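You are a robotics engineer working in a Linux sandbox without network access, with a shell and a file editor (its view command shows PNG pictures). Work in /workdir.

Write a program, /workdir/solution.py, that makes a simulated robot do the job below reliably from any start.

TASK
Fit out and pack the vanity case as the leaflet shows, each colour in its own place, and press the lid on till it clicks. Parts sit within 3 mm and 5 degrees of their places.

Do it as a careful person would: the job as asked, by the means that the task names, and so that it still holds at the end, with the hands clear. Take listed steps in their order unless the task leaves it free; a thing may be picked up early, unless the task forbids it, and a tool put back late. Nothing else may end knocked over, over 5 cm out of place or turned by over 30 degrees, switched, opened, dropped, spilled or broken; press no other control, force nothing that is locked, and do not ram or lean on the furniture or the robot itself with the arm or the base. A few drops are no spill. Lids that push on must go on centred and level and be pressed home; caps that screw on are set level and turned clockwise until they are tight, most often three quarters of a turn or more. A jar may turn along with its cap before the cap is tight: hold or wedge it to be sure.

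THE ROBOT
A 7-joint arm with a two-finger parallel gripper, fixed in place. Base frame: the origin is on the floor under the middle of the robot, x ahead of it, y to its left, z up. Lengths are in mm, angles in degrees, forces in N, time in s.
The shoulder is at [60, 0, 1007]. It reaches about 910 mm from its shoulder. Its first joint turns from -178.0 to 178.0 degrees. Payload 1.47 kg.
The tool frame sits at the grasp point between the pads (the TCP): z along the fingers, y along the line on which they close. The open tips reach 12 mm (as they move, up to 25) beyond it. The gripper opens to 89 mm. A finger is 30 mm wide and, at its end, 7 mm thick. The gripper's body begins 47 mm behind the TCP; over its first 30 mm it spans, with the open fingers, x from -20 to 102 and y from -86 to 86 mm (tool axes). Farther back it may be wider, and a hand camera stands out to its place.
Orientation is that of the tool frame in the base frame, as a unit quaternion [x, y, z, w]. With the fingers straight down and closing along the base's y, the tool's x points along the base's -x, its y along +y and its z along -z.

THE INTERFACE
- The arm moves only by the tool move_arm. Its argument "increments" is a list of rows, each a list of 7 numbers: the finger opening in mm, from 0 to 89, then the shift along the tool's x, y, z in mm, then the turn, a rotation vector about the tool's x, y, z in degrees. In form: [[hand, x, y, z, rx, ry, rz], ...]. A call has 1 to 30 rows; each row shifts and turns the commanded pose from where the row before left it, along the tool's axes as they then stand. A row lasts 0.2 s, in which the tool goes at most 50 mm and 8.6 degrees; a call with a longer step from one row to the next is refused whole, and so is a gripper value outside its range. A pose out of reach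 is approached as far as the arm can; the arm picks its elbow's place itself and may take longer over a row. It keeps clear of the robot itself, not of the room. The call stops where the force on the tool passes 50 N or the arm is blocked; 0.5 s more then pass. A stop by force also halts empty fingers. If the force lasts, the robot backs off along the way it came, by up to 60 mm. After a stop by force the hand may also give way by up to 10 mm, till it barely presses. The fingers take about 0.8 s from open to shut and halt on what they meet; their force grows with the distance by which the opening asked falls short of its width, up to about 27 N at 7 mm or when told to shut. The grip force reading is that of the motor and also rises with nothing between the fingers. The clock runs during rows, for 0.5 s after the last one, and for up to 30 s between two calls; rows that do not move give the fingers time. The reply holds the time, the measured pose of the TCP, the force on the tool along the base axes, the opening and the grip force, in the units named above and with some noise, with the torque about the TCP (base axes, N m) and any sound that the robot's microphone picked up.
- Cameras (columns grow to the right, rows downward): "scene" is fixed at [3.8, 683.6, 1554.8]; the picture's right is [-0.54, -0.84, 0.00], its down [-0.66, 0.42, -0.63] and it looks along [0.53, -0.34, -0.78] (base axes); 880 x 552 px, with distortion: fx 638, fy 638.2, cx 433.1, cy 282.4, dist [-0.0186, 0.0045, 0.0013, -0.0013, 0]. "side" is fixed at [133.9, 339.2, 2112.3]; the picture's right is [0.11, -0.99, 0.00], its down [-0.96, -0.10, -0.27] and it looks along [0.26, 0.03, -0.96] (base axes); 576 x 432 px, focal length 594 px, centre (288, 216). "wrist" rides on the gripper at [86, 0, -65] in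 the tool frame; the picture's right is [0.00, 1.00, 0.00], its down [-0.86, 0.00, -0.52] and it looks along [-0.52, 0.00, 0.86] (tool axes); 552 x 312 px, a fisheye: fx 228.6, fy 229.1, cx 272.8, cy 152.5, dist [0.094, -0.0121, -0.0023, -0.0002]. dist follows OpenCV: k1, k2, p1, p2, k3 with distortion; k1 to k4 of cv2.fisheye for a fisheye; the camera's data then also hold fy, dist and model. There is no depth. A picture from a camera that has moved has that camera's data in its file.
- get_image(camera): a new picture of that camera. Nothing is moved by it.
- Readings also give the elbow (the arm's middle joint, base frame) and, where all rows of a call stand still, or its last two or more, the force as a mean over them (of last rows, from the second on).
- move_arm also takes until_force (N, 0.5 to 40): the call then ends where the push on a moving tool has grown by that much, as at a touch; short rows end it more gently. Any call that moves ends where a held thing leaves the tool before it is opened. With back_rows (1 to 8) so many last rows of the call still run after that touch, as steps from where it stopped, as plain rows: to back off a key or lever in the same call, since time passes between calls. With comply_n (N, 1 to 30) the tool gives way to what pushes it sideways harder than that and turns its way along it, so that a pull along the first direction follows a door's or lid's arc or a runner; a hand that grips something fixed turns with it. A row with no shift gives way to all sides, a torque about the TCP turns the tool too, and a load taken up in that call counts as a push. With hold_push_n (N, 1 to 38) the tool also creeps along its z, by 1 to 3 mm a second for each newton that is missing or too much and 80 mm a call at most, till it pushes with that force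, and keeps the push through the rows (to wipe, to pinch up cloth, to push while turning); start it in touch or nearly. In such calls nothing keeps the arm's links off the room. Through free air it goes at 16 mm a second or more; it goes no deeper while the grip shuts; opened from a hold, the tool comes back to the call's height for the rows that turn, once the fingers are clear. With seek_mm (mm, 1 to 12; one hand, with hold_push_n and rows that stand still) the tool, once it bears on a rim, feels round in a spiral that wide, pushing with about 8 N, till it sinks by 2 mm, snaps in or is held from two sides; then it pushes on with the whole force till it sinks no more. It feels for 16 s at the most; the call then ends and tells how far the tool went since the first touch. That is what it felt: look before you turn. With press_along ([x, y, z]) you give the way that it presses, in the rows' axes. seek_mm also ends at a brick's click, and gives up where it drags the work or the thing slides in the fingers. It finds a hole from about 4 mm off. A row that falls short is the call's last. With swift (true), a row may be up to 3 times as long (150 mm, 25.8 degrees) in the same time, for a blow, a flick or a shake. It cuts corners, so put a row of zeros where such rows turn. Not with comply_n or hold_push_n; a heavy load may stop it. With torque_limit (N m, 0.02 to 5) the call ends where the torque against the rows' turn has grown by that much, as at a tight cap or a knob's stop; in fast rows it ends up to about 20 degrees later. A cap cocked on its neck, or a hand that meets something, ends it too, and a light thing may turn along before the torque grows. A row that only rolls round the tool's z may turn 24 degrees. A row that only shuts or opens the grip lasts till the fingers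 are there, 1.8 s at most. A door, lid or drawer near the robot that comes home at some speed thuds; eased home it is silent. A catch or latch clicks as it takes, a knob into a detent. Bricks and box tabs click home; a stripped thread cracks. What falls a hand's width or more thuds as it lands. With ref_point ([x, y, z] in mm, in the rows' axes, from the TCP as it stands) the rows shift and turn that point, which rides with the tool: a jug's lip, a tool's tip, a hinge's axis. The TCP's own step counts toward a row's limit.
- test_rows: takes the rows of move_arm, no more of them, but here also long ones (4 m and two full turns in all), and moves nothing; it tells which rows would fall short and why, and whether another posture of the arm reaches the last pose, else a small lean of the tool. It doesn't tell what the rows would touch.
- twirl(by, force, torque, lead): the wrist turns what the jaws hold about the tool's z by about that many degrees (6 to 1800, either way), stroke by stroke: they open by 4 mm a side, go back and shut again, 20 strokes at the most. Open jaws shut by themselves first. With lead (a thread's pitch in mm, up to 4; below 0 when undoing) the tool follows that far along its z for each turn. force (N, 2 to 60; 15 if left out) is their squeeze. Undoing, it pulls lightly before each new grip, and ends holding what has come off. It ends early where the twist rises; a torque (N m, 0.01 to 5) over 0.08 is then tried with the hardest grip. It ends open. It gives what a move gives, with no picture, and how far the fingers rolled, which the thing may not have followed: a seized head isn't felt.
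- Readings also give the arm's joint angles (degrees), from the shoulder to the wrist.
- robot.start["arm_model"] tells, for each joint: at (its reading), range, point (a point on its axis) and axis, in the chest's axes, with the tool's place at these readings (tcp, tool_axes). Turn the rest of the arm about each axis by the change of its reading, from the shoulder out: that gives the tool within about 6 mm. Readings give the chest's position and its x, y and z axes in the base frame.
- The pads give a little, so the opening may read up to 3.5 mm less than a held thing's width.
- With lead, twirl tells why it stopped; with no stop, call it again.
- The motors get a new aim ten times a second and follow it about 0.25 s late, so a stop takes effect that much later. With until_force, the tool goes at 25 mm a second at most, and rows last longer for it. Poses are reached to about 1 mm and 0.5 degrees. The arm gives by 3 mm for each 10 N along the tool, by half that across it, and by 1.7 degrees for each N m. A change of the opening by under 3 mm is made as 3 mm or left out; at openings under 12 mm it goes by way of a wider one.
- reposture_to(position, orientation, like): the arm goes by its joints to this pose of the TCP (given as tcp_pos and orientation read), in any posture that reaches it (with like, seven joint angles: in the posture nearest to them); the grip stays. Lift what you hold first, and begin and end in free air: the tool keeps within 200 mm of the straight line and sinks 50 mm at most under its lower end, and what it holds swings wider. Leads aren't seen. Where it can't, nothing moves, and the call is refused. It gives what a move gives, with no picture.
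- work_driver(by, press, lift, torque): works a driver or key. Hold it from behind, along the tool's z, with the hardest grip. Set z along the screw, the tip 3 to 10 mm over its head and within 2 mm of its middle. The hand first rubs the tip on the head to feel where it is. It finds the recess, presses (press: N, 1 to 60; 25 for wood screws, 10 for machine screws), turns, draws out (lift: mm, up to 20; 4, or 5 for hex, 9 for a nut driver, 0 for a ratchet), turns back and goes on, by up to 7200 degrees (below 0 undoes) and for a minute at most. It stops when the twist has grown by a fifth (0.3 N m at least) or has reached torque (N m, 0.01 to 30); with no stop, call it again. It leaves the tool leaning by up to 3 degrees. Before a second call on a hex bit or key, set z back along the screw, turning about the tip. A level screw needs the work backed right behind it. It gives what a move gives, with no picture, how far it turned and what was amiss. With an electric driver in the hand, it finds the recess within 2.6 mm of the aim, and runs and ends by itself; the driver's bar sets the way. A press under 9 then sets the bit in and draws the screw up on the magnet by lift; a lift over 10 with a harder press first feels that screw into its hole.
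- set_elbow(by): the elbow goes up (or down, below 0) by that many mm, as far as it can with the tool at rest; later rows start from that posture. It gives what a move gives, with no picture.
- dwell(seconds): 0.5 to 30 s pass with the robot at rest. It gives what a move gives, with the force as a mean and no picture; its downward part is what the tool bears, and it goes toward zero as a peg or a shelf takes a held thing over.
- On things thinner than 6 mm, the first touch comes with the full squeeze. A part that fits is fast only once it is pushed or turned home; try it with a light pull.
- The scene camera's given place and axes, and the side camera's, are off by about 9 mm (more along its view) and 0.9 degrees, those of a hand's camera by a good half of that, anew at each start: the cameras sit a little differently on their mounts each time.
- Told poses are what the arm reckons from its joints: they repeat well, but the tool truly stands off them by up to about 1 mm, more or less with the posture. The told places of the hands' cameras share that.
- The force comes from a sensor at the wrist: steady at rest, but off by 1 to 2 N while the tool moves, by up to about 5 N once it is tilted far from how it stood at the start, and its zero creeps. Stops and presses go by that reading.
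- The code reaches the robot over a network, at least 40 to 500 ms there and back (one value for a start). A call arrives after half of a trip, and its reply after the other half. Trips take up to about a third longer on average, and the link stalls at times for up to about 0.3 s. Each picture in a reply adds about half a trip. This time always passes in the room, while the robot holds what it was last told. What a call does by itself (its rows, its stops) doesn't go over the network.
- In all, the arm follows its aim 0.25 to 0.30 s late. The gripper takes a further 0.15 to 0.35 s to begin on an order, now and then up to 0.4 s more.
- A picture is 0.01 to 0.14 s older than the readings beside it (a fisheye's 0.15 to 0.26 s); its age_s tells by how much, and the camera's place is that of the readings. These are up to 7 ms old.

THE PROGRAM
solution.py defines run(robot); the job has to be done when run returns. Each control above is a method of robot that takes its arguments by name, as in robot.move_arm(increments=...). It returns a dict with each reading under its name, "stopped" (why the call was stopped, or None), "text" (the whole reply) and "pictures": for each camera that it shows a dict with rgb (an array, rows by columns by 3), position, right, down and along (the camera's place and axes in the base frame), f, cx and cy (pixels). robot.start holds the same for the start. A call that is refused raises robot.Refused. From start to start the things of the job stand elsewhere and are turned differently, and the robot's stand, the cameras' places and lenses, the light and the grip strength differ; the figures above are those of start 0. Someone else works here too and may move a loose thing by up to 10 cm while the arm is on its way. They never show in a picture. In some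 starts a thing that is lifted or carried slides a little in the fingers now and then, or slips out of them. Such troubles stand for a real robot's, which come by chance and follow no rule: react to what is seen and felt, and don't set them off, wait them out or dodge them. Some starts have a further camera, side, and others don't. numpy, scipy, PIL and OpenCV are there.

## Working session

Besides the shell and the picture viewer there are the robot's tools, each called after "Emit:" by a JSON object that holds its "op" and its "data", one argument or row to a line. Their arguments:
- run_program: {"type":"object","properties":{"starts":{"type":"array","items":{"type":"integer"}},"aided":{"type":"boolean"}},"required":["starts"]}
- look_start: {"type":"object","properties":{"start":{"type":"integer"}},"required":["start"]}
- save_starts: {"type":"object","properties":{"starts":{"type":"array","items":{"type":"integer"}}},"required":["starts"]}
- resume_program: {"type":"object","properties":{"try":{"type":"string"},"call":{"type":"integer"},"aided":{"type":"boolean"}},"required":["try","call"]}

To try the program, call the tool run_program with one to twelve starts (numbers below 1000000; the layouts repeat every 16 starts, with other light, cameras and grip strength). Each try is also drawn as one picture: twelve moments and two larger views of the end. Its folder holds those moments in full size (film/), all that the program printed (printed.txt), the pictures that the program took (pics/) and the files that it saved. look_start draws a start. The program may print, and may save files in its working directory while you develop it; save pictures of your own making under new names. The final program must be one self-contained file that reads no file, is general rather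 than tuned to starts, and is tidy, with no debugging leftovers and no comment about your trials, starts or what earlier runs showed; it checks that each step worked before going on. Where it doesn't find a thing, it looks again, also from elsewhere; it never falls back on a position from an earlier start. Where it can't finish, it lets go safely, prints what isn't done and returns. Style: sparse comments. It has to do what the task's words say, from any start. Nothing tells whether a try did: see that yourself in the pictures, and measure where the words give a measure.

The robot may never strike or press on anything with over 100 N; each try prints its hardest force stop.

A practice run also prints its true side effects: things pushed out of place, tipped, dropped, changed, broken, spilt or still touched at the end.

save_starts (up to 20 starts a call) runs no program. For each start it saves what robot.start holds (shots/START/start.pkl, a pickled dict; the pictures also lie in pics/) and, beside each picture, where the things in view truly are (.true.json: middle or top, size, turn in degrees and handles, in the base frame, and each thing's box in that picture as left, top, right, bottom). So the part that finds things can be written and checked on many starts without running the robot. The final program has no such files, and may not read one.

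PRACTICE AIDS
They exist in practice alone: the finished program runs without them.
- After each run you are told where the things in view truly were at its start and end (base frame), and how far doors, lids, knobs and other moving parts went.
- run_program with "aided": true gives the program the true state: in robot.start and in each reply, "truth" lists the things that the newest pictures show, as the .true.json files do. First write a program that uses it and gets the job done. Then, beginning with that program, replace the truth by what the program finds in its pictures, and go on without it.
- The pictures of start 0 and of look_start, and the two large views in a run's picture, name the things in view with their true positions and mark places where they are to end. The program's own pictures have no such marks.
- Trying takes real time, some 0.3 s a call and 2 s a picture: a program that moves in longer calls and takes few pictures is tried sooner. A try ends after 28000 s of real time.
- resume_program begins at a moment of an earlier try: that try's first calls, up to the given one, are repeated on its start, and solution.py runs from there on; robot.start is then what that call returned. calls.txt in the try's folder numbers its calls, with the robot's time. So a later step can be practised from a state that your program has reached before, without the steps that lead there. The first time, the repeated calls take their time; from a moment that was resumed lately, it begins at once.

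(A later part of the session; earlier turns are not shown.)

```bash
cd /workdir && cat src/c_arm.py src/d_plan.py
```

```text
# ---------------------------------------------------------------- the arm

SHOULDER_TO_WRIST, WRIST_OFFSET, WRIST_TO_TCP = 648.0, 76.0, 247.0
CAMERA = pose([86, 0, -65], np.column_stack([Y, unit(np.array([-0.856, 0, -0.517])), unit(np.array([-0.517, 0, 0.856]))]))


class Arm:
    def __init__(self, robot):
        self.robot = robot
        model = robot.start["arm_model"]
        chest = pose(robot.start["chest position"], np.array(robot.start["chest axes"]).T)
        self.shoulder = apply(chest, model["point"][0])
        self.opening = 89.0
        self.heard = ""
        self.read(robot.start)
        self.aim = self.T

    def read(self, reply):
        self.reply = reply
        self.T = pose(reply["tcp_pos"], Rotation.from_quat(reply["orientation"]).as_matrix())
        self.width = reply["grip_width"]
        self.force = np.array(reply["contact_force"], float)
        self.moment = np.array(reply["moment"], float)
        self.heard += str(reply.get("heard") or "")

    def slack(self, T):
        """Roughly how far inside the arm's reach a pose lies."""
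        d = T[:3, 3] - WRIST_TO_TCP * T[:3, 2] - self.shoulder
        along = d @ T[:3, 2]
        across = np.linalg.norm(d - along * T[:3, 2])
        return SHOULDER_TO_WRIST - np.hypot(along, across - WRIST_OFFSET)

    def within_reach(self, T, about=None, slack=8.0):
        """T, leant about a point just as far as the arm needs to reach it."""
        about = T[:3, 3] if about is None else about
        axis = unit(np.cross(about - self.shoulder, Z))
        for _ in range(100):
            if self.slack(T) >= slack:
                break
            T = turned(T, 0.5 * axis, about)
        return T

    def outward(self, p):
        return bearing(p - self.shoulder)

    def twist(self, T, near=0.0):
        """The tool's heading from the outward direction; of its equals the one closest to near."""
        return near + wrap(heading_and_lean(T)[0] - self.outward(T[:3, 3]) - near)

    def present_twist(self):
        return self.twist(self.T, -self.reply["joint angles"][6])

    def path(self, A, twist_a, B, twist_b, step, turn, ease=True):
        """Poses along the straight line from A to B, with the heading wound from one twist to the other."""
        heading, lean_a = heading_and_lean(A)
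        lean_b = heading_and_lean(B)[1]
        spin = twist_b - twist_a + wrap(self.outward(B[:3, 3]) - self.outward(A[:3, 3]))
        shift = B[:3, 3] - A[:3, 3]
        rows = max(np.linalg.norm(shift) / step, np.hypot(abs(spin), np.linalg.norm(lean_b - lean_a)) * 1.08 / turn)
        count = int(rows) + 1
        speed = np.ones(count)
        if ease and rows > 0.5:
            speed = np.concatenate([[0.3, 0.7], np.ones(count - 1), [0.7, 0.3]])
        return [pose(A[:3, 3] + s * shift, rot(lean_a + s * (lean_b - lean_a)) @ downward(heading + s * spin))
                for s in np.cumsum(speed) / speed.sum()]

    def rows(self, poses):
        steps = [inv(a) @ b for a, b in zip([self.aim] + poses, poses)]
        return [[float(x) for x in (self.opening, *d[:3, 3], *rotvec(d))] for d in steps]

    def route(self, goals, step, turn, ease=True):
        """Poses through goals, each a pose or a pose with its twist."""
        A, twist_a, poses = self.aim, self.present_twist(), []
        for goal in goals:
            B, twist_b = goal if isinstance(goal, tuple) else (goal, self.twist(goal, twist_a))
            poses += self.path(A, twist_a, B, twist_b, step, turn, ease)
            A, twist_a = B, twist_b
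        return poses

    def can_follow(self, goals):
        for turn in (30, 60, 120):
            rows = self.rows(self.route(goals, 2000, turn, ease=False))
            if len(rows) <= 30:
                break
        try:
            return "every row is in reach" in self.robot.test_rows(increments=rows)["text"]
        except self.robot.Refused:
            return False

    def move(self, *goals, step=40.0, turn=8.0, ease=True, **options):
        """Goes through the goals and comes to rest. Returns why it stopped short, or None."""
        poses = self.route(goals, step, turn, ease)
        rows = self.rows(poses + poses[-1:] * 2)
        for first in range(0, len(rows), 30):
            self.read(self.robot.move_arm(increments=rows[first:first + 30], **options))
            stopped = self.reply["stopped"] or ("out of reach" if "out of reach" in self.reply["text"] else None)
            if stopped:
                self.wait()
                self.aim = self.T
                return stopped
        miss = inv(poses[-1]) @ self.T
        share = 1.0 if np.linalg.norm(miss[:3, 3]) > 6 else 0.25
        self.aim = poses[-1] @ pose(share * miss[:3, 3], rot(share * rotvec(miss)))
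        return None

    def go(self, *goals, **options):
        stopped = self.move(*goals, **options)
        if stopped:
            raise Trouble(f"the arm stopped: {stopped}")

    def wait(self, seconds=0.5):
        self.read(self.robot.dwell(seconds=seconds))

    def grip(self, opening):
        self.opening = float(np.clip(opening, 0, 89))
        self.read(self.robot.move_arm(increments=[[self.opening] + [0.0] * 6] * 2))


# ---------------------------------------------------------------- choosing grips

NEVER = float("inf")


class Grip:
    """The tool's pose on a thing, which it pinches at a point that lies depth behind the fingertips."""

    def __init__(self, at, depth, width, heading, pitch=0.0, roll=0.0, cost=0.0):
        R = downward(heading, pitch, roll)
        self.T = pose(at + (depth - fingertip(width)) * R[:, 2], R)
        self.pinch, self.width, self.cost = (fingertip(width) - depth) * Z, width, cost


def both_ways(*values):
    return sorted({s * value for value in values for s in (-1, 1)})


def grips_for(thing):
    leans, steep = both_ways(0, 6, 12, 18, 25), both_ways(35, 45, 55, 90)
    if thing.kind == "divider":
        return [Grip((x, 0, 32), 10, 3, 0, pitch, cost=abs(x) / 40) for x in both_ways(0, 24, 48) for pitch in leans]
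    if thing.kind == "bottle":
        return [Grip((0, 0, 42), 9, 16, 0, pitch) for pitch in leans + steep] + [Grip((0, 0, 14), 5, 32, 0, p, cost=1) for p in (-90, 90)]
    if thing.kind == "pot":
        return ([Grip((0, 0, z), depth, 40, 0, pitch, cost=cost) for z, depth, cost in ((39, 9, 0), (43, 6, 0.8)) for pitch in leans]
                + [Grip((0, 0, 34), 8, 40, 0, pitch) for pitch in steep])
    if thing.kind == "compact":
        return [Grip((0, 0, z), 4, 56, 0, pitch, cost=cost) for z, cost in ((10, 0), (12, 0.3), (14, 1.2)) for pitch in leans]
    if thing.kind == "lipstick":
        return [Grip((0, 0, z), 4, width, heading + flip, pitch, cost=cost + extra)
                for z, cost in ((9, 0), (12, 0.3), (15, 1.2)) for width, heading, extra in ((20, 0, 0), (74, 90, 1.5))
                for flip in (0, 180) for pitch in leans]
    if thing.kind == "tray":
        return [Grip((0, 0, 26), 8, 8, heading, pitch) for heading in (-90, 90) for pitch in leans + [-32, 32]]
    return [Grip((0, 0, 62), 9, 12, 0, pitch, roll) for pitch in leans + [-32, 32] for roll in leans + [-32, 32]]


def equivalents(thing, T):
    """Poses that serve as well as T, each with a cost. A lipstick may be taken or left tipped on an edge."""
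    if thing.kind == "lipstick":
        return [(T @ turned(np.eye(4), tip * X, -10 * np.sign(tip) * Y), (tip / 7) ** 2) for tip in both_ways(0, 6, 12)]
    spins = range(0, 360, 15) if thing.round else (0,) if thing.kind == "tray" else (0, 180)
    return [(T @ pose(R=rot(Z * spin)), 0.0) for spin in spins]


def upmost(thing, T):
    """The same pose of a symmetric thing, with its axes turned as nearly upward as they go."""
    if thing.round:
        return T @ pose(R=rot(Z * bearing(T[2]))) if angle_between(T[:3, 2], Z) > 8 else T
    if thing.kind == "lipstick":
        return max((T @ turned(np.eye(4), a * X, thing.middle) for a in (0, 90, 180, 270)), key=lambda A: A[2, 2])
    return T


@functools.cache
def hand_points(opening):
    """Points on each finger and on the rest of the hand, with the margin that each group needs."""
    hand = hand_solid(opening)
    finger = (np.abs(hand.middle[:, 0]) < 1) & (hand.middle[:, 2] > -15)
    groups = [(hand[finger & (s * hand.middle[:, 1] > 0)], 3, 0.5) for s in (-1, 1)] + [(hand[~finger], 10, 4.0)]
    found = []
    for solid, spacing, margin in groups:
        P = np.vstack([solid.skin(spacing)[0], solid.creases(spacing)[0]])
        found.append((P[solid.distances(P).min(1) > -0.1], margin))
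    return found


def clearance(T, opening, world):
    gap = 10.0
    for points, margin in hand_points(opening):
        points = apply(T, points)
        near = world.near(points, gap + margin)
        if len(near):
            gap = min(gap, near.distances(points).min() - margin)
    return gap


def way_out(T):
    """The way up along which the pads slide past a thing."""
    return unit(Z - T[2, 1] * T[:3, 1])


class Stop:
    """One end of a move: where the thing is, the tool on it, and how wide the fingers open there."""

    def __init__(self, T, grip, cost):
        self.T, self.tool, self.cost, self.opening = T, T @ grip.T, cost, None


class Planner:
    def __init__(self, arm, thing, world):
        self.arm, self.thing, self.world = arm, thing, world
        self.refused = []

    def strain(self, T):
        """What a pose of the tool costs the arm."""
        slack, lean = self.arm.slack(T), angle_between(T[:3, 2], -Z)
        if slack < 4 or lean > 62 or abs(T[2, 1]) > 0.6:
            return NEVER
        twist = abs(self.arm.twist(T))
        if twist > 140 or any(np.linalg.norm(T[:3, 3] - A[:3, 3]) < 20 and np.linalg.norm(rotvec(T @ inv(A))) < 20 for A in self.refused):
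            return NEVER
        return (max(25 - slack, 0) / 12) ** 2 + (max(twist - 80, 0) / 45) ** 2 + (lean / 25) ** 2

    def crowding(self, T, width, picking):
        """What the nearness of other things costs, and the opening that does best."""
        closed = clearance(T, width, self.world)
        world = self.world + self.thing.solid.at(self.thing.T) if picking else self.world
        steps = (0,) if abs(T[2, 1]) < 0.05 and not picking else (0, 15, 30)
        best = NEVER, None
        for extra, cost in ((18, 0), (12, 0.1), (7, 0.3)) if picking else ((9, 0), (4, 0.4)):
            if closed < 0.6 or cost + max(6 / closed - 1, 0) >= best[0]:
                break
            opening = int(np.clip(width + extra, 14, 89))
            gap = min(closed, *(clearance(shifted(T, step * way_out(T)), opening, world) for step in steps))
            if gap >= 0.6:
                best = min(best, (cost + max(6 / gap - 1, 0), opening), key=lambda option: option[0])
        return best

    def stops(self, grip, poses):
        found = [Stop(T, grip, cost + self.strain(T @ grip.T)) for T, cost in poses]
        return sorted((stop for stop in found if stop.cost < NEVER), key=lambda stop: stop.cost)

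    def best_stop(self, grip, stops, picking, limit=NEVER):
        best = None
        for stop in stops:
            if stop.cost >= limit:
                break
            cost, stop.opening = self.crowding(stop.tool, grip.width, picking)
            stop.cost += cost
            if stop.cost < limit:
                best, limit = stop, stop.cost
        return best

    def best(self, goals, limit=NEVER):
        """The cheapest grip with its pick and its put, for a move to one of the goals (poses with costs)."""
        thing, options, best = self.thing, [], None
        sources = equivalents(thing, upmost(thing, thing.T))
        for grip in grips_for(thing):
            picks = self.stops(grip, sources)
            puts = self.stops(grip, goals) if picks else []
            if puts:
                options.append((grip.cost + picks[0].cost + puts[0].cost, grip, picks, puts))
        for least, grip, picks, puts in sorted(options, key=lambda option: option[0]):
            if least >= limit:
                break
            pick = self.best_stop(grip, picks, True, limit - grip.cost - puts[0].cost)
            put = pick and self.best_stop(grip, puts, False, limit - grip.cost - pick.cost)
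            if put:
                best, limit = (grip, pick, put), grip.cost + pick.cost + put.cost
        note("plan", thing.name, limit, best and (best[0].cost, best[1].cost, best[2].cost, best[1].opening, best[2].opening))  #D
        return best

    def free_places(self, bench, near):
        """Poses with costs in which the thing could be set down on the board."""
        thing, goals = self.thing, []
        obstacles = self.world[~np.isin(self.world.paint, ("board", "table"))].at(inv(bench))
        grid = np.array(list(itertools.product(range(-340, 341, 20), range(-200, 91, 20), [0])))
        distance = np.linalg.norm(apply(bench, grid) - near, axis=1)
        ways = [(rot(Z * heading), abs(wrap(heading) if thing.kind != "lid" else wrap(2 * heading) / 2) / 60)
                for heading in ((0,) if thing.round else range(0, 360, 45))]
        if thing.kind in ("bottle", "pot") and thing.tilt() > 45:
            ways.append((rot(Y * 90), 12))
        for R, cost in ways:
            outline = thing.corners @ R.T
            lift = -outline[:, 2].min() * Z * (R[2, 2] < 0.5)
            outline = outline[np.linspace(0, len(outline) - 1, 60).astype(int)] + lift
            points = grid[:, None] + outline
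            inside = np.minimum(365 - np.abs(points[..., 0]), 170 - np.abs(points[..., 1] + 60)).min(1)
            room = np.array([obstacles.distances(P).min() if edge > 3 else 0 for P, edge in zip(points, inside)])
            costs = np.where(room > 8, np.maximum(60 - room, 0) / 15 + np.maximum(40 - inside, 0) / 20 + distance / 400, NEVER)
            for _ in range(6 if thing.round else 2):
                k = costs.argmin()
                if costs[k] < NEVER:
                    goals += [(T, cost + costs[k]) for T, extra in equivalents(thing, bench @ pose(grid[k] + lift, R)) if not extra]
                costs[np.linalg.norm(grid - grid[k], axis=1) < 70] = NEVER
        return goals
```

```bash
cd /workdir && cat src/e_scene.py
```

```text
# ---------------------------------------------------------------- keeping track of things

FOUND, STILL_THERE, GONE = 0.85, 0.7, 0.4
SURVEY = [(330, -70), (220, -200), (110, -70), (0, -200), (-110, -70), (-220, -200), (-330, -70)]
SECOND_SURVEY = [(-420, -200), (-330, 20), (-280, -140), (-120, -230), (0, 0), (120, -230), (280, -140), (330, 20), (400, -200)]


class Scene:
    def __init__(self, arm):
        self.arm = arm
        self.case = Thing("case", "case", case_solid(), ["pink"], None)
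        self.things = list(leaflet_steps())
        self.tray = next(thing for thing in self.things if thing.kind == "tray")
        self.bench = self.fixtures = self.cast = None
        self.error = np.zeros(6)

    def world(self, *without):
        return union([self.fixtures] + [thing.solid.at(thing.T) for thing in [self.case, *self.things]
                                        if thing.T is not None and thing not in without])

    def overhead(self, T, load=None):
        """T, raised till the hand and the points that it carries pass over everything."""
        points = np.vstack([group[::5] for group, _ in hand_points(60)] + ([] if load is None else [load[1]]))
        level = WORK_HEIGHTS[1] + 120 if self.case.T is None else (20 if load is None else 30) + max(
            apply(thing.T, thing.corners)[:, 2].max() for thing in [self.case, *self.things]
            if thing.T is not None and (load is None or thing is not load[0]))
        for _ in range(2):
            T = self.arm.within_reach(shifted(T, max(level - apply(T, points)[:, 2].min(), 0) * Z))
        return T

    def travel(self, goal, load=None, opening=None):
        """Goes up, and across to above the goal."""
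        arm = self.arm
        start, end = self.overhead(arm.aim, load), self.overhead(goal, load)
        speed = dict(step=40, turn=8) if load is None else dict(step=22, turn=5.5)
        if start[2, 3] > arm.aim[2, 3] + 3:
            arm.go(start, step=speed["step"] * 0.6, turn=4)
        if opening is not None:
            arm.opening = opening
        arm.go((end, arm.twist(end)), **speed)

    def picture(self):
        view = View(self.arm.robot.get_image(camera="wrist")["pictures"]["wrist"], self.arm.T, self.arm.width)
        view.mount(self.error)
        view.balance(self.cast)
        keep(self, view)  #D
        return view

    def look_from(self, eye, heading, pitch, roll=0.0):
        R = downward(heading, pitch, roll)
        try:
            self.travel(pose(eye - R @ CAMERA[:3, 3], R), opening=0.0)
        except Trouble as trouble:
            if "out of reach" not in str(trouble):
                raise
        return self.picture()

    def survey(self, spots, height=290):
        return [self.look_from(apply(self.bench, (x, y, height)), bearing(self.bench[:3, 1]), 31) for x, y in spots]

    def close_views(self, point, offsets=((-50, 30), (50, -20)), height=180):
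        heading = bearing(self.bench[:3, 1])
        return [self.look_from(point + self.bench[:3, :3] @ (x, y, height), heading, 25, -x / 5) for x, y in offsets]

    def find_case(self):
        """Finds the case, and from it the hand camera's true mounting and colour cast."""
        arm, case = self.arm, self.case
        views = [View(picture, *((arm.T, arm.width) if camera == "wrist" else ()))
                 for camera, picture in arm.robot.start["pictures"].items()]
        spots = [T[:3, 3] for _, T in guess_case(case, views) if np.linalg.norm(T[:2, 3] - arm.shoulder[:2]) < 850][:3]
        spots += [arm.shoulder * [1, 1, 0] + rot(Z * a) @ (600, 0, np.mean(WORK_HEIGHTS)) for a in (35, 65, 0, -35, -65)]
        for spot in spots:
            case.T = None
            heading = arm.outward(spot)
            view = self.look_from(spot + rot(Z * heading) @ (-50, 0, 330), heading, 25)
            for score, T in guess_case(case, [view])[:1]:
                note("case guess", score)  #D
                if score > 0.8 and self.measure_case(T, view):
                    return
        raise Trouble("the case was not found")

    def measure_case(self, T, view):
        case = self.case
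        case.T = T if T[:3, 1] @ (T[:3, 3] - self.arm.shoulder) > 0 else T @ pose(R=rot(Z * 180))
        views = [view] + [self.look_from(apply(case.T, eye), bearing(case.T[:3, 0]) + heading, pitch, roll)
                          for eye, heading, pitch, roll in (((-60, -70, 260), 180, 20, -15), ((0, 20, 230), 90, 10, 0),
                                                            ((60, -70, 260), 0, 20, 15))]
        error, quality = calibrate(case, views, bench_solid().at(case.T), np.zeros(6), (10, 8, 6, 4, 2.5, 1.5, 1, 1))
        note("calibrated", error, quality, case.T[:3, 3])  #D
        if quality > 0.5:
            self.error, self.bench, self.fixtures, self.first_views = error, case.T, bench_solid().at(case.T), views
        return quality > 0.5

    def take_stock(self):
        views = self.first_views + self.survey(SURVEY)
        self.error, _ = calibrate(self.case, views, self.fixtures, self.error, (2.5, 1.5, 1, 1))
        self.bench, self.fixtures = self.case.T, bench_solid().at(self.case.T)
        self.cast = np.median([view.cast for view in views], axis=0)
        for view in views:
            view.balance(self.cast)
        order = ["divider", "pot", "bottle", "lid", "tray", "compact", "orange", "black", "silver"]
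        wanted = sorted(self.things, key=lambda thing: next(k for k, word in enumerate(order) if word in thing.name))
        wanted = [thing for thing in wanted if not self.locate(thing, views)]
        if wanted:
            views += self.survey(SECOND_SURVEY, 230)
            for thing in wanted:
                self.locate(thing, views, effort=2)
        self.tell_black_from_silver(views)

    def tell_black_from_silver(self, views):
        pair = [thing for thing in self.things if thing.name.split()[0] in ("black", "silver") and thing.T is not None]
        tops = [apply(upmost(thing, thing.T), [(x, 0, 20) for x in (-28, -15, 10, 28)]) for thing in pair]
        light = [np.median([sample(view.tones, view.project(top))[:, 0] for view in best_views(views, top[2], 4)] or [0]) for top in tops]
        note("silver, black", np.array(light))  #D
        if len(pair) == 2 and light[0] < light[1] - 0.1:
            pair[0].T, pair[1].T = pair[1].T, pair[0].T

    def locate(self, thing, views, effort=1):
        """Searches the views for a thing. True if it was found."""
        search = Search(thing, views, self.world(thing), self.bench)
        starts = [] if thing.T is None else [thing.T]
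        if thing.kind == "divider":
            x, y, _ = HOLDERS[thing.name.split()[0]]
            starts.append(self.bench @ pose((x, y, 0)))
        fits = [search.rate(T, best_views(views, thing.centre(T), 4), give=(5, 5, 2, 2, 2, 5)) for T in starts]
        if not any(fit.merit > (STILL_THERE if thing.kind == "divider" else 1.1) for fit in fits):
            fits += search.run(effort)
        best = max(fits, key=lambda fit: fit.merit, default=None)
        note("locate", thing.name, np.array([fit.merit for fit in fits]), best and truth_error(self, thing, best.T))  #D
        thing.lost = best is None or best.merit < (STILL_THERE if thing.kind == "divider" else FOUND)
        if not thing.lost:
            thing.T = best.T
        return not thing.lost

    def find(self, thing, near=None):
        """Looks for a thing about a point, then all over the bench."""
        views = []
        if near is not None:
            near = np.append(near[:2], self.bench[2, 3] + 30)
            for offsets, height in ((((-50, 30), (50, -20)), 180), (((90, 50), (0, -80), (-90, -30)), 220)):
                views += self.close_views(near, offsets, height)
                if self.locate(thing, views, effort=2):
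                    return
        for spots, height in ((SURVEY, 290), (SECOND_SURVEY, 230)):
            views += self.survey(spots, height)
            if self.locate(thing, views, effort=3):
                return
        raise Trouble(f"the {thing.name} was not found")

    def recheck(self, thing, view, least):
        """False if the view shows that the thing has left its place. Refines that place otherwise."""
        fit = Search(thing, [view], self.world(thing), self.bench).rate(thing.T, [view], give=(3, 3, 0.2, 0.2, 0.2, 4))
        shift = mismatch(thing, fit.T, thing.T)
        if least > GONE or fit.merit < 0.6:  #D
            note("recheck", thing.name, fit.merit, fit.quality, fit.count, shift, truth_error(self, thing, fit.T))  #D
        if least > GONE and fit.merit > least and shift < 4:
            thing.T = fit.T
            return True
        return least <= GONE and (fit.count < 25 or fit.merit > least)

    def neighbours_moved(self, point, view, busy):
        """Marks as lost what no longer stands near a point. True if there is any such thing."""
        moved = [thing for thing in self.things
                 if thing is not busy and thing.T is not None and not thing.done and not thing.lost
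                 and np.linalg.norm(thing.centre() - point) < 150 + thing.size.max() / 2
                 and self.in_plain_sight(thing, view, busy) and not self.recheck(thing, view, GONE)]
        for thing in moved:
            thing.lost = True
        return moved

    def in_plain_sight(self, thing, view, busy):
        points = apply(thing.T, thing.corners[::max(1, len(thing.corners) // 30)])
        depth = self.world(thing).cast(view.eye, unit(points - view.eye))[0]
        seen = (depth > np.linalg.norm(points - view.eye, axis=1) - 3) & (sample(view.open(), view.project(points), nearest=True) > 0)
        return seen.mean() > 0.8

    def refit_case(self, views):
        """Follows the case and all that it holds as it shifts between its stops; by the tray, once that is in."""
        guide = self.tray if self.tray.done else self.case
        fit = Fit(guide, guide.T, views, self.world(guide), give=(2, 2, 0.7, 0.08, 0.08, 0.7), reaches=(2.5, 1.5, 1, 1))
        if fit.quality > 0.4 and fit.count > 30:
            shift = fit.T @ inv(guide.T)
            for thing in [self.case, *(thing for thing in self.things if thing.done)]:
                thing.T = shift @ thing.T
        note("case", fit.quality, fit.count, (inv(self.bench) @ self.case.T)[:3, 3], rotvec(inv(self.bench) @ self.case.T))  #D

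    def home(self, thing):
        """A thing's place, which follows the tray's play for what lies on it, and half of that for the lid."""
        T = self.case.T
        if self.tray.done and thing is not self.tray:
            play = inv(T) @ self.tray.T @ inv(self.tray.place)
            share = 0.5 if thing.kind == "lid" else 1.0
            T = T @ pose(share * play[:3, 3] * [1, 1, 0], rot(share * rotvec(play) * Z))
        return T @ thing.place

    def misplacement(self, thing):
        """How far a thing is from its place, in mm and in degrees."""
        T, place = upmost(thing, thing.T), self.home(thing)
        if thing.round:
            angle = angle_between(T[:3, 2], place[:3, 2])
        else:
            angle = min(np.linalg.norm(rotvec(T @ inv(A))) for A, cost in equivalents(thing, place) if not cost)
        return np.linalg.norm(thing.centre(T) - thing.centre(place)), angle

    def inspect(self, thing):
        """Measures where a thing that was just put into the case has come to lie."""
        views = self.close_views(thing.centre())
        self.refit_case(views)
        world = self.world(thing)
        start = min((T for T, cost in equivalents(thing, self.home(thing)) if not cost),
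                    key=lambda T: mismatch(thing, T, thing.T, whole=True))
        give = {"divider": (3, 3, 3, 0.1, 2, 2), "tray": (3, 3, 3, 1.5, 1.5, 2), "lid": (3, 3, 3, 1.5, 1.5, 2)}.get(
            thing.kind, (5, 5, 0.2, 0.1, 0.1, 5))
        seated = Fit(thing, start, views, world, give, axes=start[:3, :3])
        loose = Fit(thing, start, views, world, give=(10, 10, 10, 10, 10, 10), reaches=(6, 4, 2.5, 1.5, 1, 1))
        fit = loose if loose.quality > seated.quality + 0.15 and mismatch(thing, loose.T, seated.T) > 4 else seated
        thing.T, thing.lost = fit.T, fit.quality < 0.3
        note("inspect", thing.name, seated.quality, loose.quality, mismatch(thing, loose.T, seated.T), fit.count,  #D
             (inv(self.home(thing)) @ fit.T)[:3, 3], np.array(self.misplacement(thing)), truth_error(self, thing, fit.T))  #D
```

```bash
cd /workdir && cat src/f_pack.py dev/tail.py dev/lib.py dev/show.py dev/ed.py build.sh
```

```text
# ---------------------------------------------------------------- the job

TOUCHED = "the force on the tool changed"
RIM = 70.0


class Packer:
    def __init__(self, robot):
        self.arm = Arm(robot)
        self.scene = Scene(self.arm)
        self.held = self.grip = None

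    def load(self):
        return self.held, apply(inv(self.grip.T), self.held.corners)

    def work(self):
        scene = self.scene
        scene.find_case()
        scene.take_stock()
        for thing in scene.things:
            if thing.T is not None and self.precarious(thing):
                self.persist(self.secure, thing, 3)
        for thing in scene.things:
            if not self.persist(self.fit, thing, 9):
                raise Trouble(f"the {thing.name} could not be put in its place")
            print(f"{thing.name}: in place")

    def persist(self, step, thing, attempts):
        """Repeats a step till it reports success."""
        for _ in range(attempts):
            try:
                if step(thing):
                    return True
            except Trouble as trouble:
                print(f"{thing.name}: {trouble}")
                self.recover(thing)
        return False

    def precarious(self, thing):
        return thing.kind in ("lipstick", "compact") and angle_between(upmost(thing, thing.T)[:3, 2], Z) > 10 \
            and apply(inv(self.scene.bench), thing.centre())[1] < -210

    def secure(self, thing):
        """Moves a thing that teeters at the table's edge onto the board."""
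        if thing.lost:
            self.scene.find(thing, thing.centre())
        return not self.precarious(thing) or self.move(thing, home=False) is not None

    def fit(self, thing):
        scene = self.scene
        if thing.lost:
            scene.find(thing, None if thing.T is None else thing.centre())
        if not self.in_place(thing) and self.move(thing, home=True):
            scene.inspect(thing)
        thing.done = self.in_place(thing)
        return thing.done

    def in_place(self, thing):
        distance, angle = self.scene.misplacement(thing)
        return not thing.lost and distance < 2.0 and angle < 3.5 and (thing.kind != "lid" or "snap" in self.arm.heard)

    def plan(self, thing, home):
        """A grip, a pick and a put that the arm can follow, and whether the put is the thing's place or only a halt."""
        arm, scene = self.arm, self.scene
        planner = Planner(arm, thing, scene.world(thing))
        halts = None
        for _ in range(12):
            steep = thing.kind in ("bottle", "pot") and thing.tilt() > 45
            plan = planner.best(equivalents(thing, scene.home(thing)), limit=16) if home and not steep else None
            direct = plan is not None
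            if not direct:
                halts = planner.free_places(scene.bench, thing.centre()) if halts is None else halts
                plan = planner.best(halts)
            if plan is None:
                break
            way = []
            for stop in plan[1:]:
                above = scene.overhead(stop.tool)
                way += [(above, arm.twist(above)), stop.tool, above]
                if not arm.can_follow(way):
                    note("refused", stop is plan[1])  #D
                    planner.refused.append(stop.tool)
                    break
            else:
                return (*plan, direct)
        raise Trouble("there is no way to grip it")

    def move(self, thing, home):
        """Takes a thing to its place (True) or to a halt on the board (False). None if it has to be found anew."""
        scene = self.scene
        grip, pick, put, direct = self.plan(thing, home)
        scene.travel(pick.tool, opening=pick.opening)
        view, before = scene.picture(), thing.T
        if not scene.recheck(thing, view, STILL_THERE):
            scene.find(thing, thing.centre())
            if mismatch(thing, thing.T, before) > 3:
                print(f"{thing.name}: it has moved")
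                return None
            scene.travel(pick.tool, opening=pick.opening)
        elif self.refind(scene.neighbours_moved(thing.centre(), view, thing)):
            return None
        self.take(thing, grip, self.follow(thing, before) @ pick.tool)
        return self.deliver(thing, put, direct)

    def refind(self, things):
        moved = False
        for thing in things:
            before = thing.T
            try:
                self.scene.find(thing, thing.centre())
            except Trouble:
                continue
            moved = True
            note("refound", thing.name, mismatch(thing, before, thing.T))  #D
        return moved

    def follow(self, thing, before):
        """The motion that took a thing from an earlier pose to its present one, without a round thing's spin."""
        if not thing.round:
            return thing.T @ inv(before)
        return shifted(turned(np.eye(4), swing(before[:3, 2], thing.T[:3, 2]), thing.centre(before)), thing.centre() - thing.centre(before))

    def take(self, thing, grip, tool):
        arm = self.arm
        near = arm.within_reach(shifted(tool, 30 * way_out(tool)), slack=3)
        arm.go(arm.within_reach(shifted(near, 12 * Z), slack=3), step=20, turn=4)
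        arm.go(near, tool, step=5, turn=2, ease=False, until_force=6)
        miss = inv(tool) @ arm.T
        arm.grip(0)
        note("take", thing.name, "width", arm.width, "miss", miss[:3, 3], rotvec(miss), "force", arm.force)  #D
        if not grip.width - 4 < arm.width < grip.width + 3 or arm.width < 1.2:
            arm.grip(max(arm.width, grip.width) + 12)
            raise Trouble("the fingers did not close on it")
        grip.T = grip.T @ pose(miss[:3, 3] * [1, 0, 1], rot(rotvec(miss) * Y))
        self.held, self.grip, self.held_width = thing, grip, arm.width
        arm.go(arm.within_reach(shifted(arm.aim, self.depth(thing) * Z), about=thing.centre(), slack=3), step=6, turn=2)

    def depth(self, thing):
        """How far a thing has to rise straight before it may swing."""
        x, y, z = apply(inv(self.scene.case.T), thing.T[:3, 3])
        return max(RIM + 5 - z, 22) if abs(x) < 110 and abs(y) < 75 else 22

    def check_hold(self, view):
        """Measures how the thing sits in the fingers, in case it has slid or swung."""
        arm, thing, grip = self.arm, self.held, self.grip
        if arm.width < 0.6 * self.held_width:
            raise Trouble("it slipped out of the fingers")
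        thing.T = arm.T @ inv(grip.T)
        world, pinch, large = self.scene.world(thing), apply(arm.T, grip.pinch), thing.kind in ("tray", "lid")
        give = (1.0, 0.15, 2.5, 2.0 if thing.kind == "lid" else 0.3, 3.0, 0.2)

        def fit_from(drop, swung):
            start = shifted(turned(thing.T, swung * arm.T[:3, 1], pinch), -drop * way_out(arm.T))
            fit = Fit(thing, start, [view], world, give, axes=arm.T[:3, :3], about=pinch, reaches=(4, 2.5, 1.5, 1, 1))
            fit.merit = fit.quality + appearance(thing).score(fit.T, [view]) / 2
            return fit

        first = fit_from(0, 0)
        fits = [fit_from(drop, swung) for drop in (0, 6, 12, 18) for swung in (0, -10, 10) if drop or swung]
        best = max([first] + [fit for fit in fits if fit.merit > first.merit + 0.15], key=lambda fit: fit.merit)
        slip = inv(arm.T) @ best.T @ grip.T
        shift, swung = apply(slip, grip.pinch) - grip.pinch, rotvec(slip)
        note("hold", thing.name, first.merit, best.merit, best.quality, best.count, shift, swung, "width", arm.width, self.held_width,  #D
             "nominal", truth_error(self.scene, thing, thing.T))  #D
        if best.quality > 0.35 and (large or np.linalg.norm(shift) > 3 or np.linalg.norm(swung) > 6):
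            thing.T = best.T
            grip.T = inv(best.T) @ arm.T

    def deliver(self, thing, put, home):
        arm, scene = self.arm, self.scene
        goal = inv(scene.case.T) @ put.T
        aside = -50 * scene.case.T[:3, 1] * (home and thing.kind in ("tray", "lid"))
        scene.travel(shifted(put.tool, aside), self.load())
        view = scene.picture()
        self.check_hold(view)
        if home:
            scene.refit_case([view])
            put.T = scene.case.T @ goal
        scene.travel(put.T @ self.grip.T, self.load())
        lower = {"divider": self.slot_in, "tray": self.nest, "lid": self.close_case}.get(thing.kind) if home else None
        (lower or self.set_down)(put.T)
        self.release(put.opening)
        thing.T = put.T
        return home

    def holding_at(self, T, rise=0.0):
        """The tool's pose that holds the thing some way above T."""
        T = shifted(T, rise * Z)
        return self.arm.within_reach(T @ self.grip.T, about=T[:3, 3], slack=2)

    def height_over(self, T):
        return (self.arm.T @ inv(self.grip.T))[2, 3] - T[2, 3]

    def feel(self, T, rise, step, force):
        """Lowers the thing to some way above T. True if it touched first."""
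        stopped = self.arm.move(self.holding_at(T, rise), step=step, turn=2, ease=False, until_force=force)
        note("feel", rise, stopped and stopped[:30], "height", self.height_over(T), "force", self.arm.force, self.arm.moment)  #D
        if stopped and TOUCHED not in stopped:
            raise Trouble(f"the arm stopped: {stopped}")
        return bool(stopped)

    def set_down(self, T):
        self.held.T = T
        self.arm.go(self.holding_at(T, min(self.depth(self.held) + 10, self.height_over(T))), step=15, turn=4)
        if not self.feel(T, 4, 4, 4):
            self.feel(T, -1, 0.8, 3)
        elif self.height_over(T) > 24:
            raise Trouble("it met something on its way down")

    def slot_in(self, T):
        """Passes a divider through the rim askew, where it has room at both ends, then squares it over its grooves."""
        rim = RIM - self.held.place[2, 3]
        askew = turned(T, -16 * np.sign(self.arm.present_twist()) * Z, T[:3, 3])
        self.arm.go(self.holding_at(askew, self.height_over(T)), turn=5)
        if self.feel(askew, rim - 8, 4, 5):
            raise Trouble("it met the rim")
        self.arm.go(self.holding_at(T, rim - 8), turn=2.5)
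        if self.feel(T, 4, 3, 8) and self.height_over(T) > 25:
            raise Trouble("it missed its grooves")
        self.feel(T, 0, 1, 5)

    def nest(self, T):
        """Lowers the tray into the case or the lid over the tray, edging away from where it catches."""
        arm, axes = self.arm, self.scene.case.T[:3, :3]
        for _ in range(6):
            arm.go(self.holding_at(T, 14), step=10, turn=3)
            force, moment = arm.force, arm.moment
            if not self.feel(T, -1, 1, 3.5) or self.height_over(T) < 3.5:
                return T
            arm.go(shifted(arm.aim, -2 * Z), step=1)
            push = max(arm.force[2] - force[2], 1)
            x, y, _ = (np.cross(Z, arm.moment - moment) * 1000 / push + arm.T[:3, 3] - T[:3, 3]) @ axes
            note("caught at", x, y, push)  #D
            toward = np.array([np.sign(x) * (abs(x) > 75), np.sign(y) * (abs(y) > 40), 0])
            arm.go(self.holding_at(T, 14), step=5)
            T = shifted(T, axes @ toward * (0.8 if self.held.kind == "lid" else -0.8))
        raise Trouble("it would not go in")

    def close_case(self, T):
        self.arm.heard = ""
        T = self.nest(T)
        for rise in (-2, -5, -8):
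            self.feel(T, rise, 0.8, 15)
            if "snap" in self.arm.heard:
                return
        raise Trouble("it did not click")

    def release(self, opening):
        arm = self.arm
        arm.grip(opening)
        self.held = None
        arm.go(arm.within_reach(shifted(arm.aim, 32 * way_out(arm.T)), slack=2), step=8, turn=2)

    def recover(self, thing):
        """Frees the hand after a failed step and marks the thing to be looked for."""
        arm = self.arm
        arm.wait()
        thing.lost = True
        if self.held and arm.width > 0.6 * self.held_width:
            try:
                self.put_aside()
                return
            except Trouble as trouble:
                print(f"{thing.name}: {trouble}")
        if self.held:
            thing.T = arm.T @ inv(self.grip.T)
            self.held = None
            arm.grip(max(arm.width + 8, 14))
        arm.move(arm.within_reach(shifted(arm.T, 32 * way_out(arm.T)), slack=2), step=8, turn=2)

    def put_aside(self):
        arm, scene, thing, grip = self.arm, self.scene, self.held, self.grip
        thing.T = arm.T @ inv(grip.T)
        arm.go(self.holding_at(thing.T, self.depth(thing)), step=6, turn=2)
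        planner = Planner(arm, thing, scene.world(thing))
        put = planner.best_stop(grip, planner.stops(grip, planner.free_places(scene.bench, thing.centre())), False)
        if put is None:
            raise Trouble("there is no room to set it down")
        self.deliver(thing, put, False)

    def withdraw(self):
        arm = self.arm
        above = self.scene.overhead(arm.T)
        arm.move(above, step=20)
        arm.move(arm.within_reach(shifted(above, 60 * Z - 80 * unit((above[:3, 3] - arm.shoulder) * [1, 1, 0]))))


def run(robot):
    packer = Packer(robot)
    try:
        packer.work()
    except (Trouble, robot.Refused) as trouble:
        print(f"Stopped: {trouble}")
    except Exception:  #D
        import traceback; print(traceback.format_exc())  #D
    packer.withdraw()
    left = [thing.name for thing in packer.scene.things if not thing.done]
    print(f"Not done: {', '.join(left)}" if left else "The case is packed and its lid has clicked home.")
    dump(packer)  #D


import pickle, time, inspect as _inspect
LOG, NOTES, ARM = [], [], []
np.set_printoptions(suppress=True, linewidth=200, precision=2)
def note(*a):
    f = lambda x: f"{x:.2f}" if isinstance(x, (float, np.floating)) else "(" + " ".join(map(f, x)) + ")" if isinstance(x, tuple) else str(x)
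    clock = ARM[0].reply.get("clock", 0) if ARM else 0
    NOTES.append(f"{clock:6.1f} p{len(LOG) - 1:<3} " + " ".join(map(f, a)))
def truth_of(th, truth):
    w = th.name.split()
    key = {'bottle': w[0] + ' mini', 'pot': w[0] + ' travel', 'lipstick': w[0] + ' square', 'tray': 'tray', 'compact': 'compact', 'lid': 'case lid', 'divider': ' '.join(w[-2:]), 'case': 'xx'}[th.kind]
    c = [t for t in truth if key in t['name']]
    if th.T is not None: c.sort(key=lambda t: np.linalg.norm(th.centre() - t['centre']))
    return c[0] if c else None
def truth_error(scene, th, T):
    truth = TRUTH[0]
    if not truth: return ""
    old, th.T = th.T, T
    t = truth_of(th, truth); th.T = old
    if not t: return "unseen"
    return f"err {((th.centre(T) - t['centre']) @ scene.bench[:3, :3]).round(1)} yaw {wrap(bearing(T[:3, 0]) - t['yaw']):.0f} tilt {t.get('tilt', 0)}"
TRUTH, LAST = [None], [None]
def keep(scene, view):
    LOG.append(dict(pic=LAST[0], T=scene.arm.T, width=scene.arm.width, truth=TRUTH[0], clock=scene.arm.reply.get('clock'), error=scene.error, cast=scene.cast,
                    bench=scene.bench, case=scene.case.T, things=[(t.T, t.done) for t in scene.things], tag=[f.function for f in _inspect.stack(0)[2:5]]))
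def dump(packer):
    for l in LOG: l['pic'] = dict(l['pic'], rgb=cv2.imencode('.png', np.asarray(l['pic']['rgb']))[1])
    pickle.dump(LOG, open('log.pkl', 'wb'))
    open('notes.txt', 'w').write("\n".join(NOTES) + f"\ncpu {time.process_time():.0f}\n")
class Spy:
    def __init__(self, robot): self.r = robot
    def __getattr__(self, k): return getattr(self.r, k)
    def get_image(self, **k):
        q = self.r.get_image(**k); LAST[0] = q['pictures'][k['camera']]; TRUTH[0] = q.get('truth'); return q
    def move_arm(self, **k):
        q = self.r.move_arm(**k)
        if q.get('heard') or (q['stopped'] and 'changed' not in q['stopped']) or 'out of reach' in q['text']: note('REPLY', q['stopped'], q.get('heard'), q['grip_width'], np.array(q['tcp_pos']), 'out of reach' in q['text'])
        return q
_run, _init, _print = run, Arm.__init__, print
def print(*a):
    note('PRINT', *a)
    if 'in place' not in a[0]: _print(*a)
def _spy_init(self, robot): _init(self, robot); ARM[:] = [self]
Arm.__init__ = _spy_init
def run(robot): _run(Spy(robot))
import pickle, glob, time, sys
src=''.join(open(f).read() for f in sorted(glob.glob('/workdir/src/*.py'))+['/workdir/dev/tail.py'])
open('/workdir/dev/sol.py','w').write(src)
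sys.path.insert(0,'/workdir/dev')
from sol import *
import sol
print=sol._print
np.set_printoptions(suppress=True,linewidth=200,precision=2)
def load(d):
    log=pickle.load(open(glob.glob(f'/workdir/runs/{d}/log.pkl')[0],'rb'))
    V=[]
    for l in log:
        if l.get('cam')=='wrist':
            if 'T' not in l: l['T']=pose(l['r']['tcp_pos'],Rotation.from_quat(l['r']['orientation']).as_matrix()); l['width']=l['r']['grip_width']
            v=View(l['pic'],l['T'],l['width']); v.tag=l.get('tag'); v.truth=l['truth']; V.append(v)
    return log,V
def tile(ims,cols):
    ims=list(ims); h=max(i.shape[0] for i in ims); w=max(i.shape[1] for i in ims)
    ims=[np.pad(i,((0,h-i.shape[0]),(0,w-i.shape[1]),(0,0))) for i in ims]
    while len(ims)%cols: ims.append(ims[0]*0)
    return np.vstack([np.hstack(ims[i:i+cols]) for i in range(0,len(ims),cols)])
def save(im,f='/workdir/v/a.png'): cv2.imwrite(f,im[...,::-1])
def draw(e,T,size=300,gain=1.5,text=''):
    v=e.view; uv=v.project(apply(T,e.points)); c=(uv.min(0)+uv.max(0))/2; r=max((uv.max(0)-uv.min(0)).max()/2+8,20); k=size/2/r
    M=np.array([[k,0,size/2-k*c[0]],[0,k,size/2-k*c[1]]])
    im=np.clip(cv2.warpAffine(v.rgb*(0.6+0.4*v.open()[...,None]).astype(np.float32),M,(size,size),flags=cv2.INTER_CUBIC)*gain,0,255).astype(np.uint8)
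    for p,s in zip(uv,e.support):
        q=M@[*p,1]; cv2.circle(im,(int(q[0]*16),int(q[1]*16)),20,(0,255,0) if s>.5 else (255,0,255),-1,cv2.LINE_AA,4)
    cv2.putText(im,text,(3,14),0,0.45,(255,255,0))
    return im
def truth_of0(th,truth):
    w=th.name.split()
    key={'bottle':w[0]+' mini','pot':w[0]+' travel','lipstick':w[0]+' square','tray':'tray','compact':'compact','lid':'case lid','divider':' '.join(w[-2:]),'case':'xx'}[th.kind]
    c=[t for t in truth if key in t['name']]
    if 'short' in key and len(c)==2: c.sort(key=lambda t:t['centre'][0]-t['centre'][1]); c=[c[w[0]=='right']]
    return c[0] if c else None
def true_pose(th,t):
    R=rot(Z*t['yaw'])
    return pose(np.array(t['centre'])-R@th.middle,R)
def new_case(T):
    c=Thing('case','case',case_solid(),'pink',np.eye(4)); c.T=T; return c
def prepared(d):
    log,V=load(d); C=log[0]['C']; case=new_case(C)
    import os
    f=f'/workdir/runs/{d}/cal.pkl'
    if os.path.exists(f): e,case.T=pickle.load(open(f,'rb'))
    else:
        e,q=calibrate(case,V[:10],bench_solid().at(C),np.zeros(6),(10,8,6,4,2.5,1.5,1,1)); pickle.dump((e,case.T),open(f,'wb'))
    for v in V: v.mount(e)
    return log,V,case
RUNS=[d.split('/')[-1] for d in sorted(glob.glob('/workdir/runs/009*'))]
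def nearest(V,c,n=4):
    ok=[v for v in V if sample(v.open(),v.project(c[None]),True)[0]]
    return sorted(ok,key=lambda v:np.linalg.norm(v.eye-c))[:n]
def true_world(log,V,case):
    things=list(leaflet_steps()); tr={}
    for th in things:
        t=truth_of0(th,log[0]['truth']); th.t=t; th.T=true_pose(th,t)
        if th.kind=='divider' : pass
    return things
def others(things,case,th):
    return union([bench_solid().at(case.T),case.solid.at(case.T)]+[t.solid.at(t.T) for t in things if t is not th and t.T is not None])
def rlog(d):
    L=pickle.load(open(glob.glob(f'/workdir/runs/{d}*/log.pkl')[0],'rb'))
    return L
def rview(L,i):
    l=L[i]; v=View(dict(l['pic'],rgb=cv2.imdecode(l['pic']['rgb'],-1)),l['T'],l['width']); v.mount(L[-1]['error']); v.balance(L[-1]['cast']); return v
def rscene(L,i):
    S=Scene(None); l=L[i]; S.case.T=l['case']; S.bench=L[-1]['bench']; S.fixtures=bench_solid().at(S.bench); S.error=L[-1]['error']; S.cast=L[-1]['cast']
    for t,(T,d) in zip(S.things,l['things']): t.T,t.done,t.lost=T,d,T is None
    TRUTH[0]=l['truth']
    return S
def named(S,n): return [t for t in S.things if n in t.name][0]
from lib import *
L=rlog(sys.argv[1]); ims=[]
crop=[int(x) for x in sys.argv[3].split(',')] if len(sys.argv)>3 else [0,0,552,312,1,3]
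for i in map(int,sys.argv[2].split(',')):
    im=cv2.imdecode(L[i]['pic']['rgb'],-1)[crop[1]:crop[3],crop[0]:crop[2]]
    im=cv2.resize(np.clip(im*1.25,0,255).astype(np.uint8),None,fx=crop[4],fy=crop[4],interpolation=cv2.INTER_CUBIC); cv2.putText(im,str(i),(3,14),0,0.5,(255,255,0)); ims.append(im)
save(tile(ims,crop[5]))
def edit(p,*pairs):
    p='/workdir/src/'+p; s=open(p).read()
    for a,b in zip(pairs[::2],pairs[1::2]):
        assert s.count(a)==1,(p,a,s.count(a))
        s=s.replace(a,b)
    open(p,'w').write(s)
def between(p,a,b,new):
    p='/workdir/src/'+p; s=open(p).read(); i=s.index(a); j=s.index(b,i) if b else len(s); open(p,'w').write(s[:i]+new+s[j:])
#!/bin/bash
cd /workdir
if [ "$1" = final ]; then cat src/*.py | grep -v '#D$' > solution.py; else cat src/*.py dev/tail.py > solution.py; fi
python3 -c "import ast;ast.parse(open('/workdir/solution.py').read())" && wc -l solution.py
```

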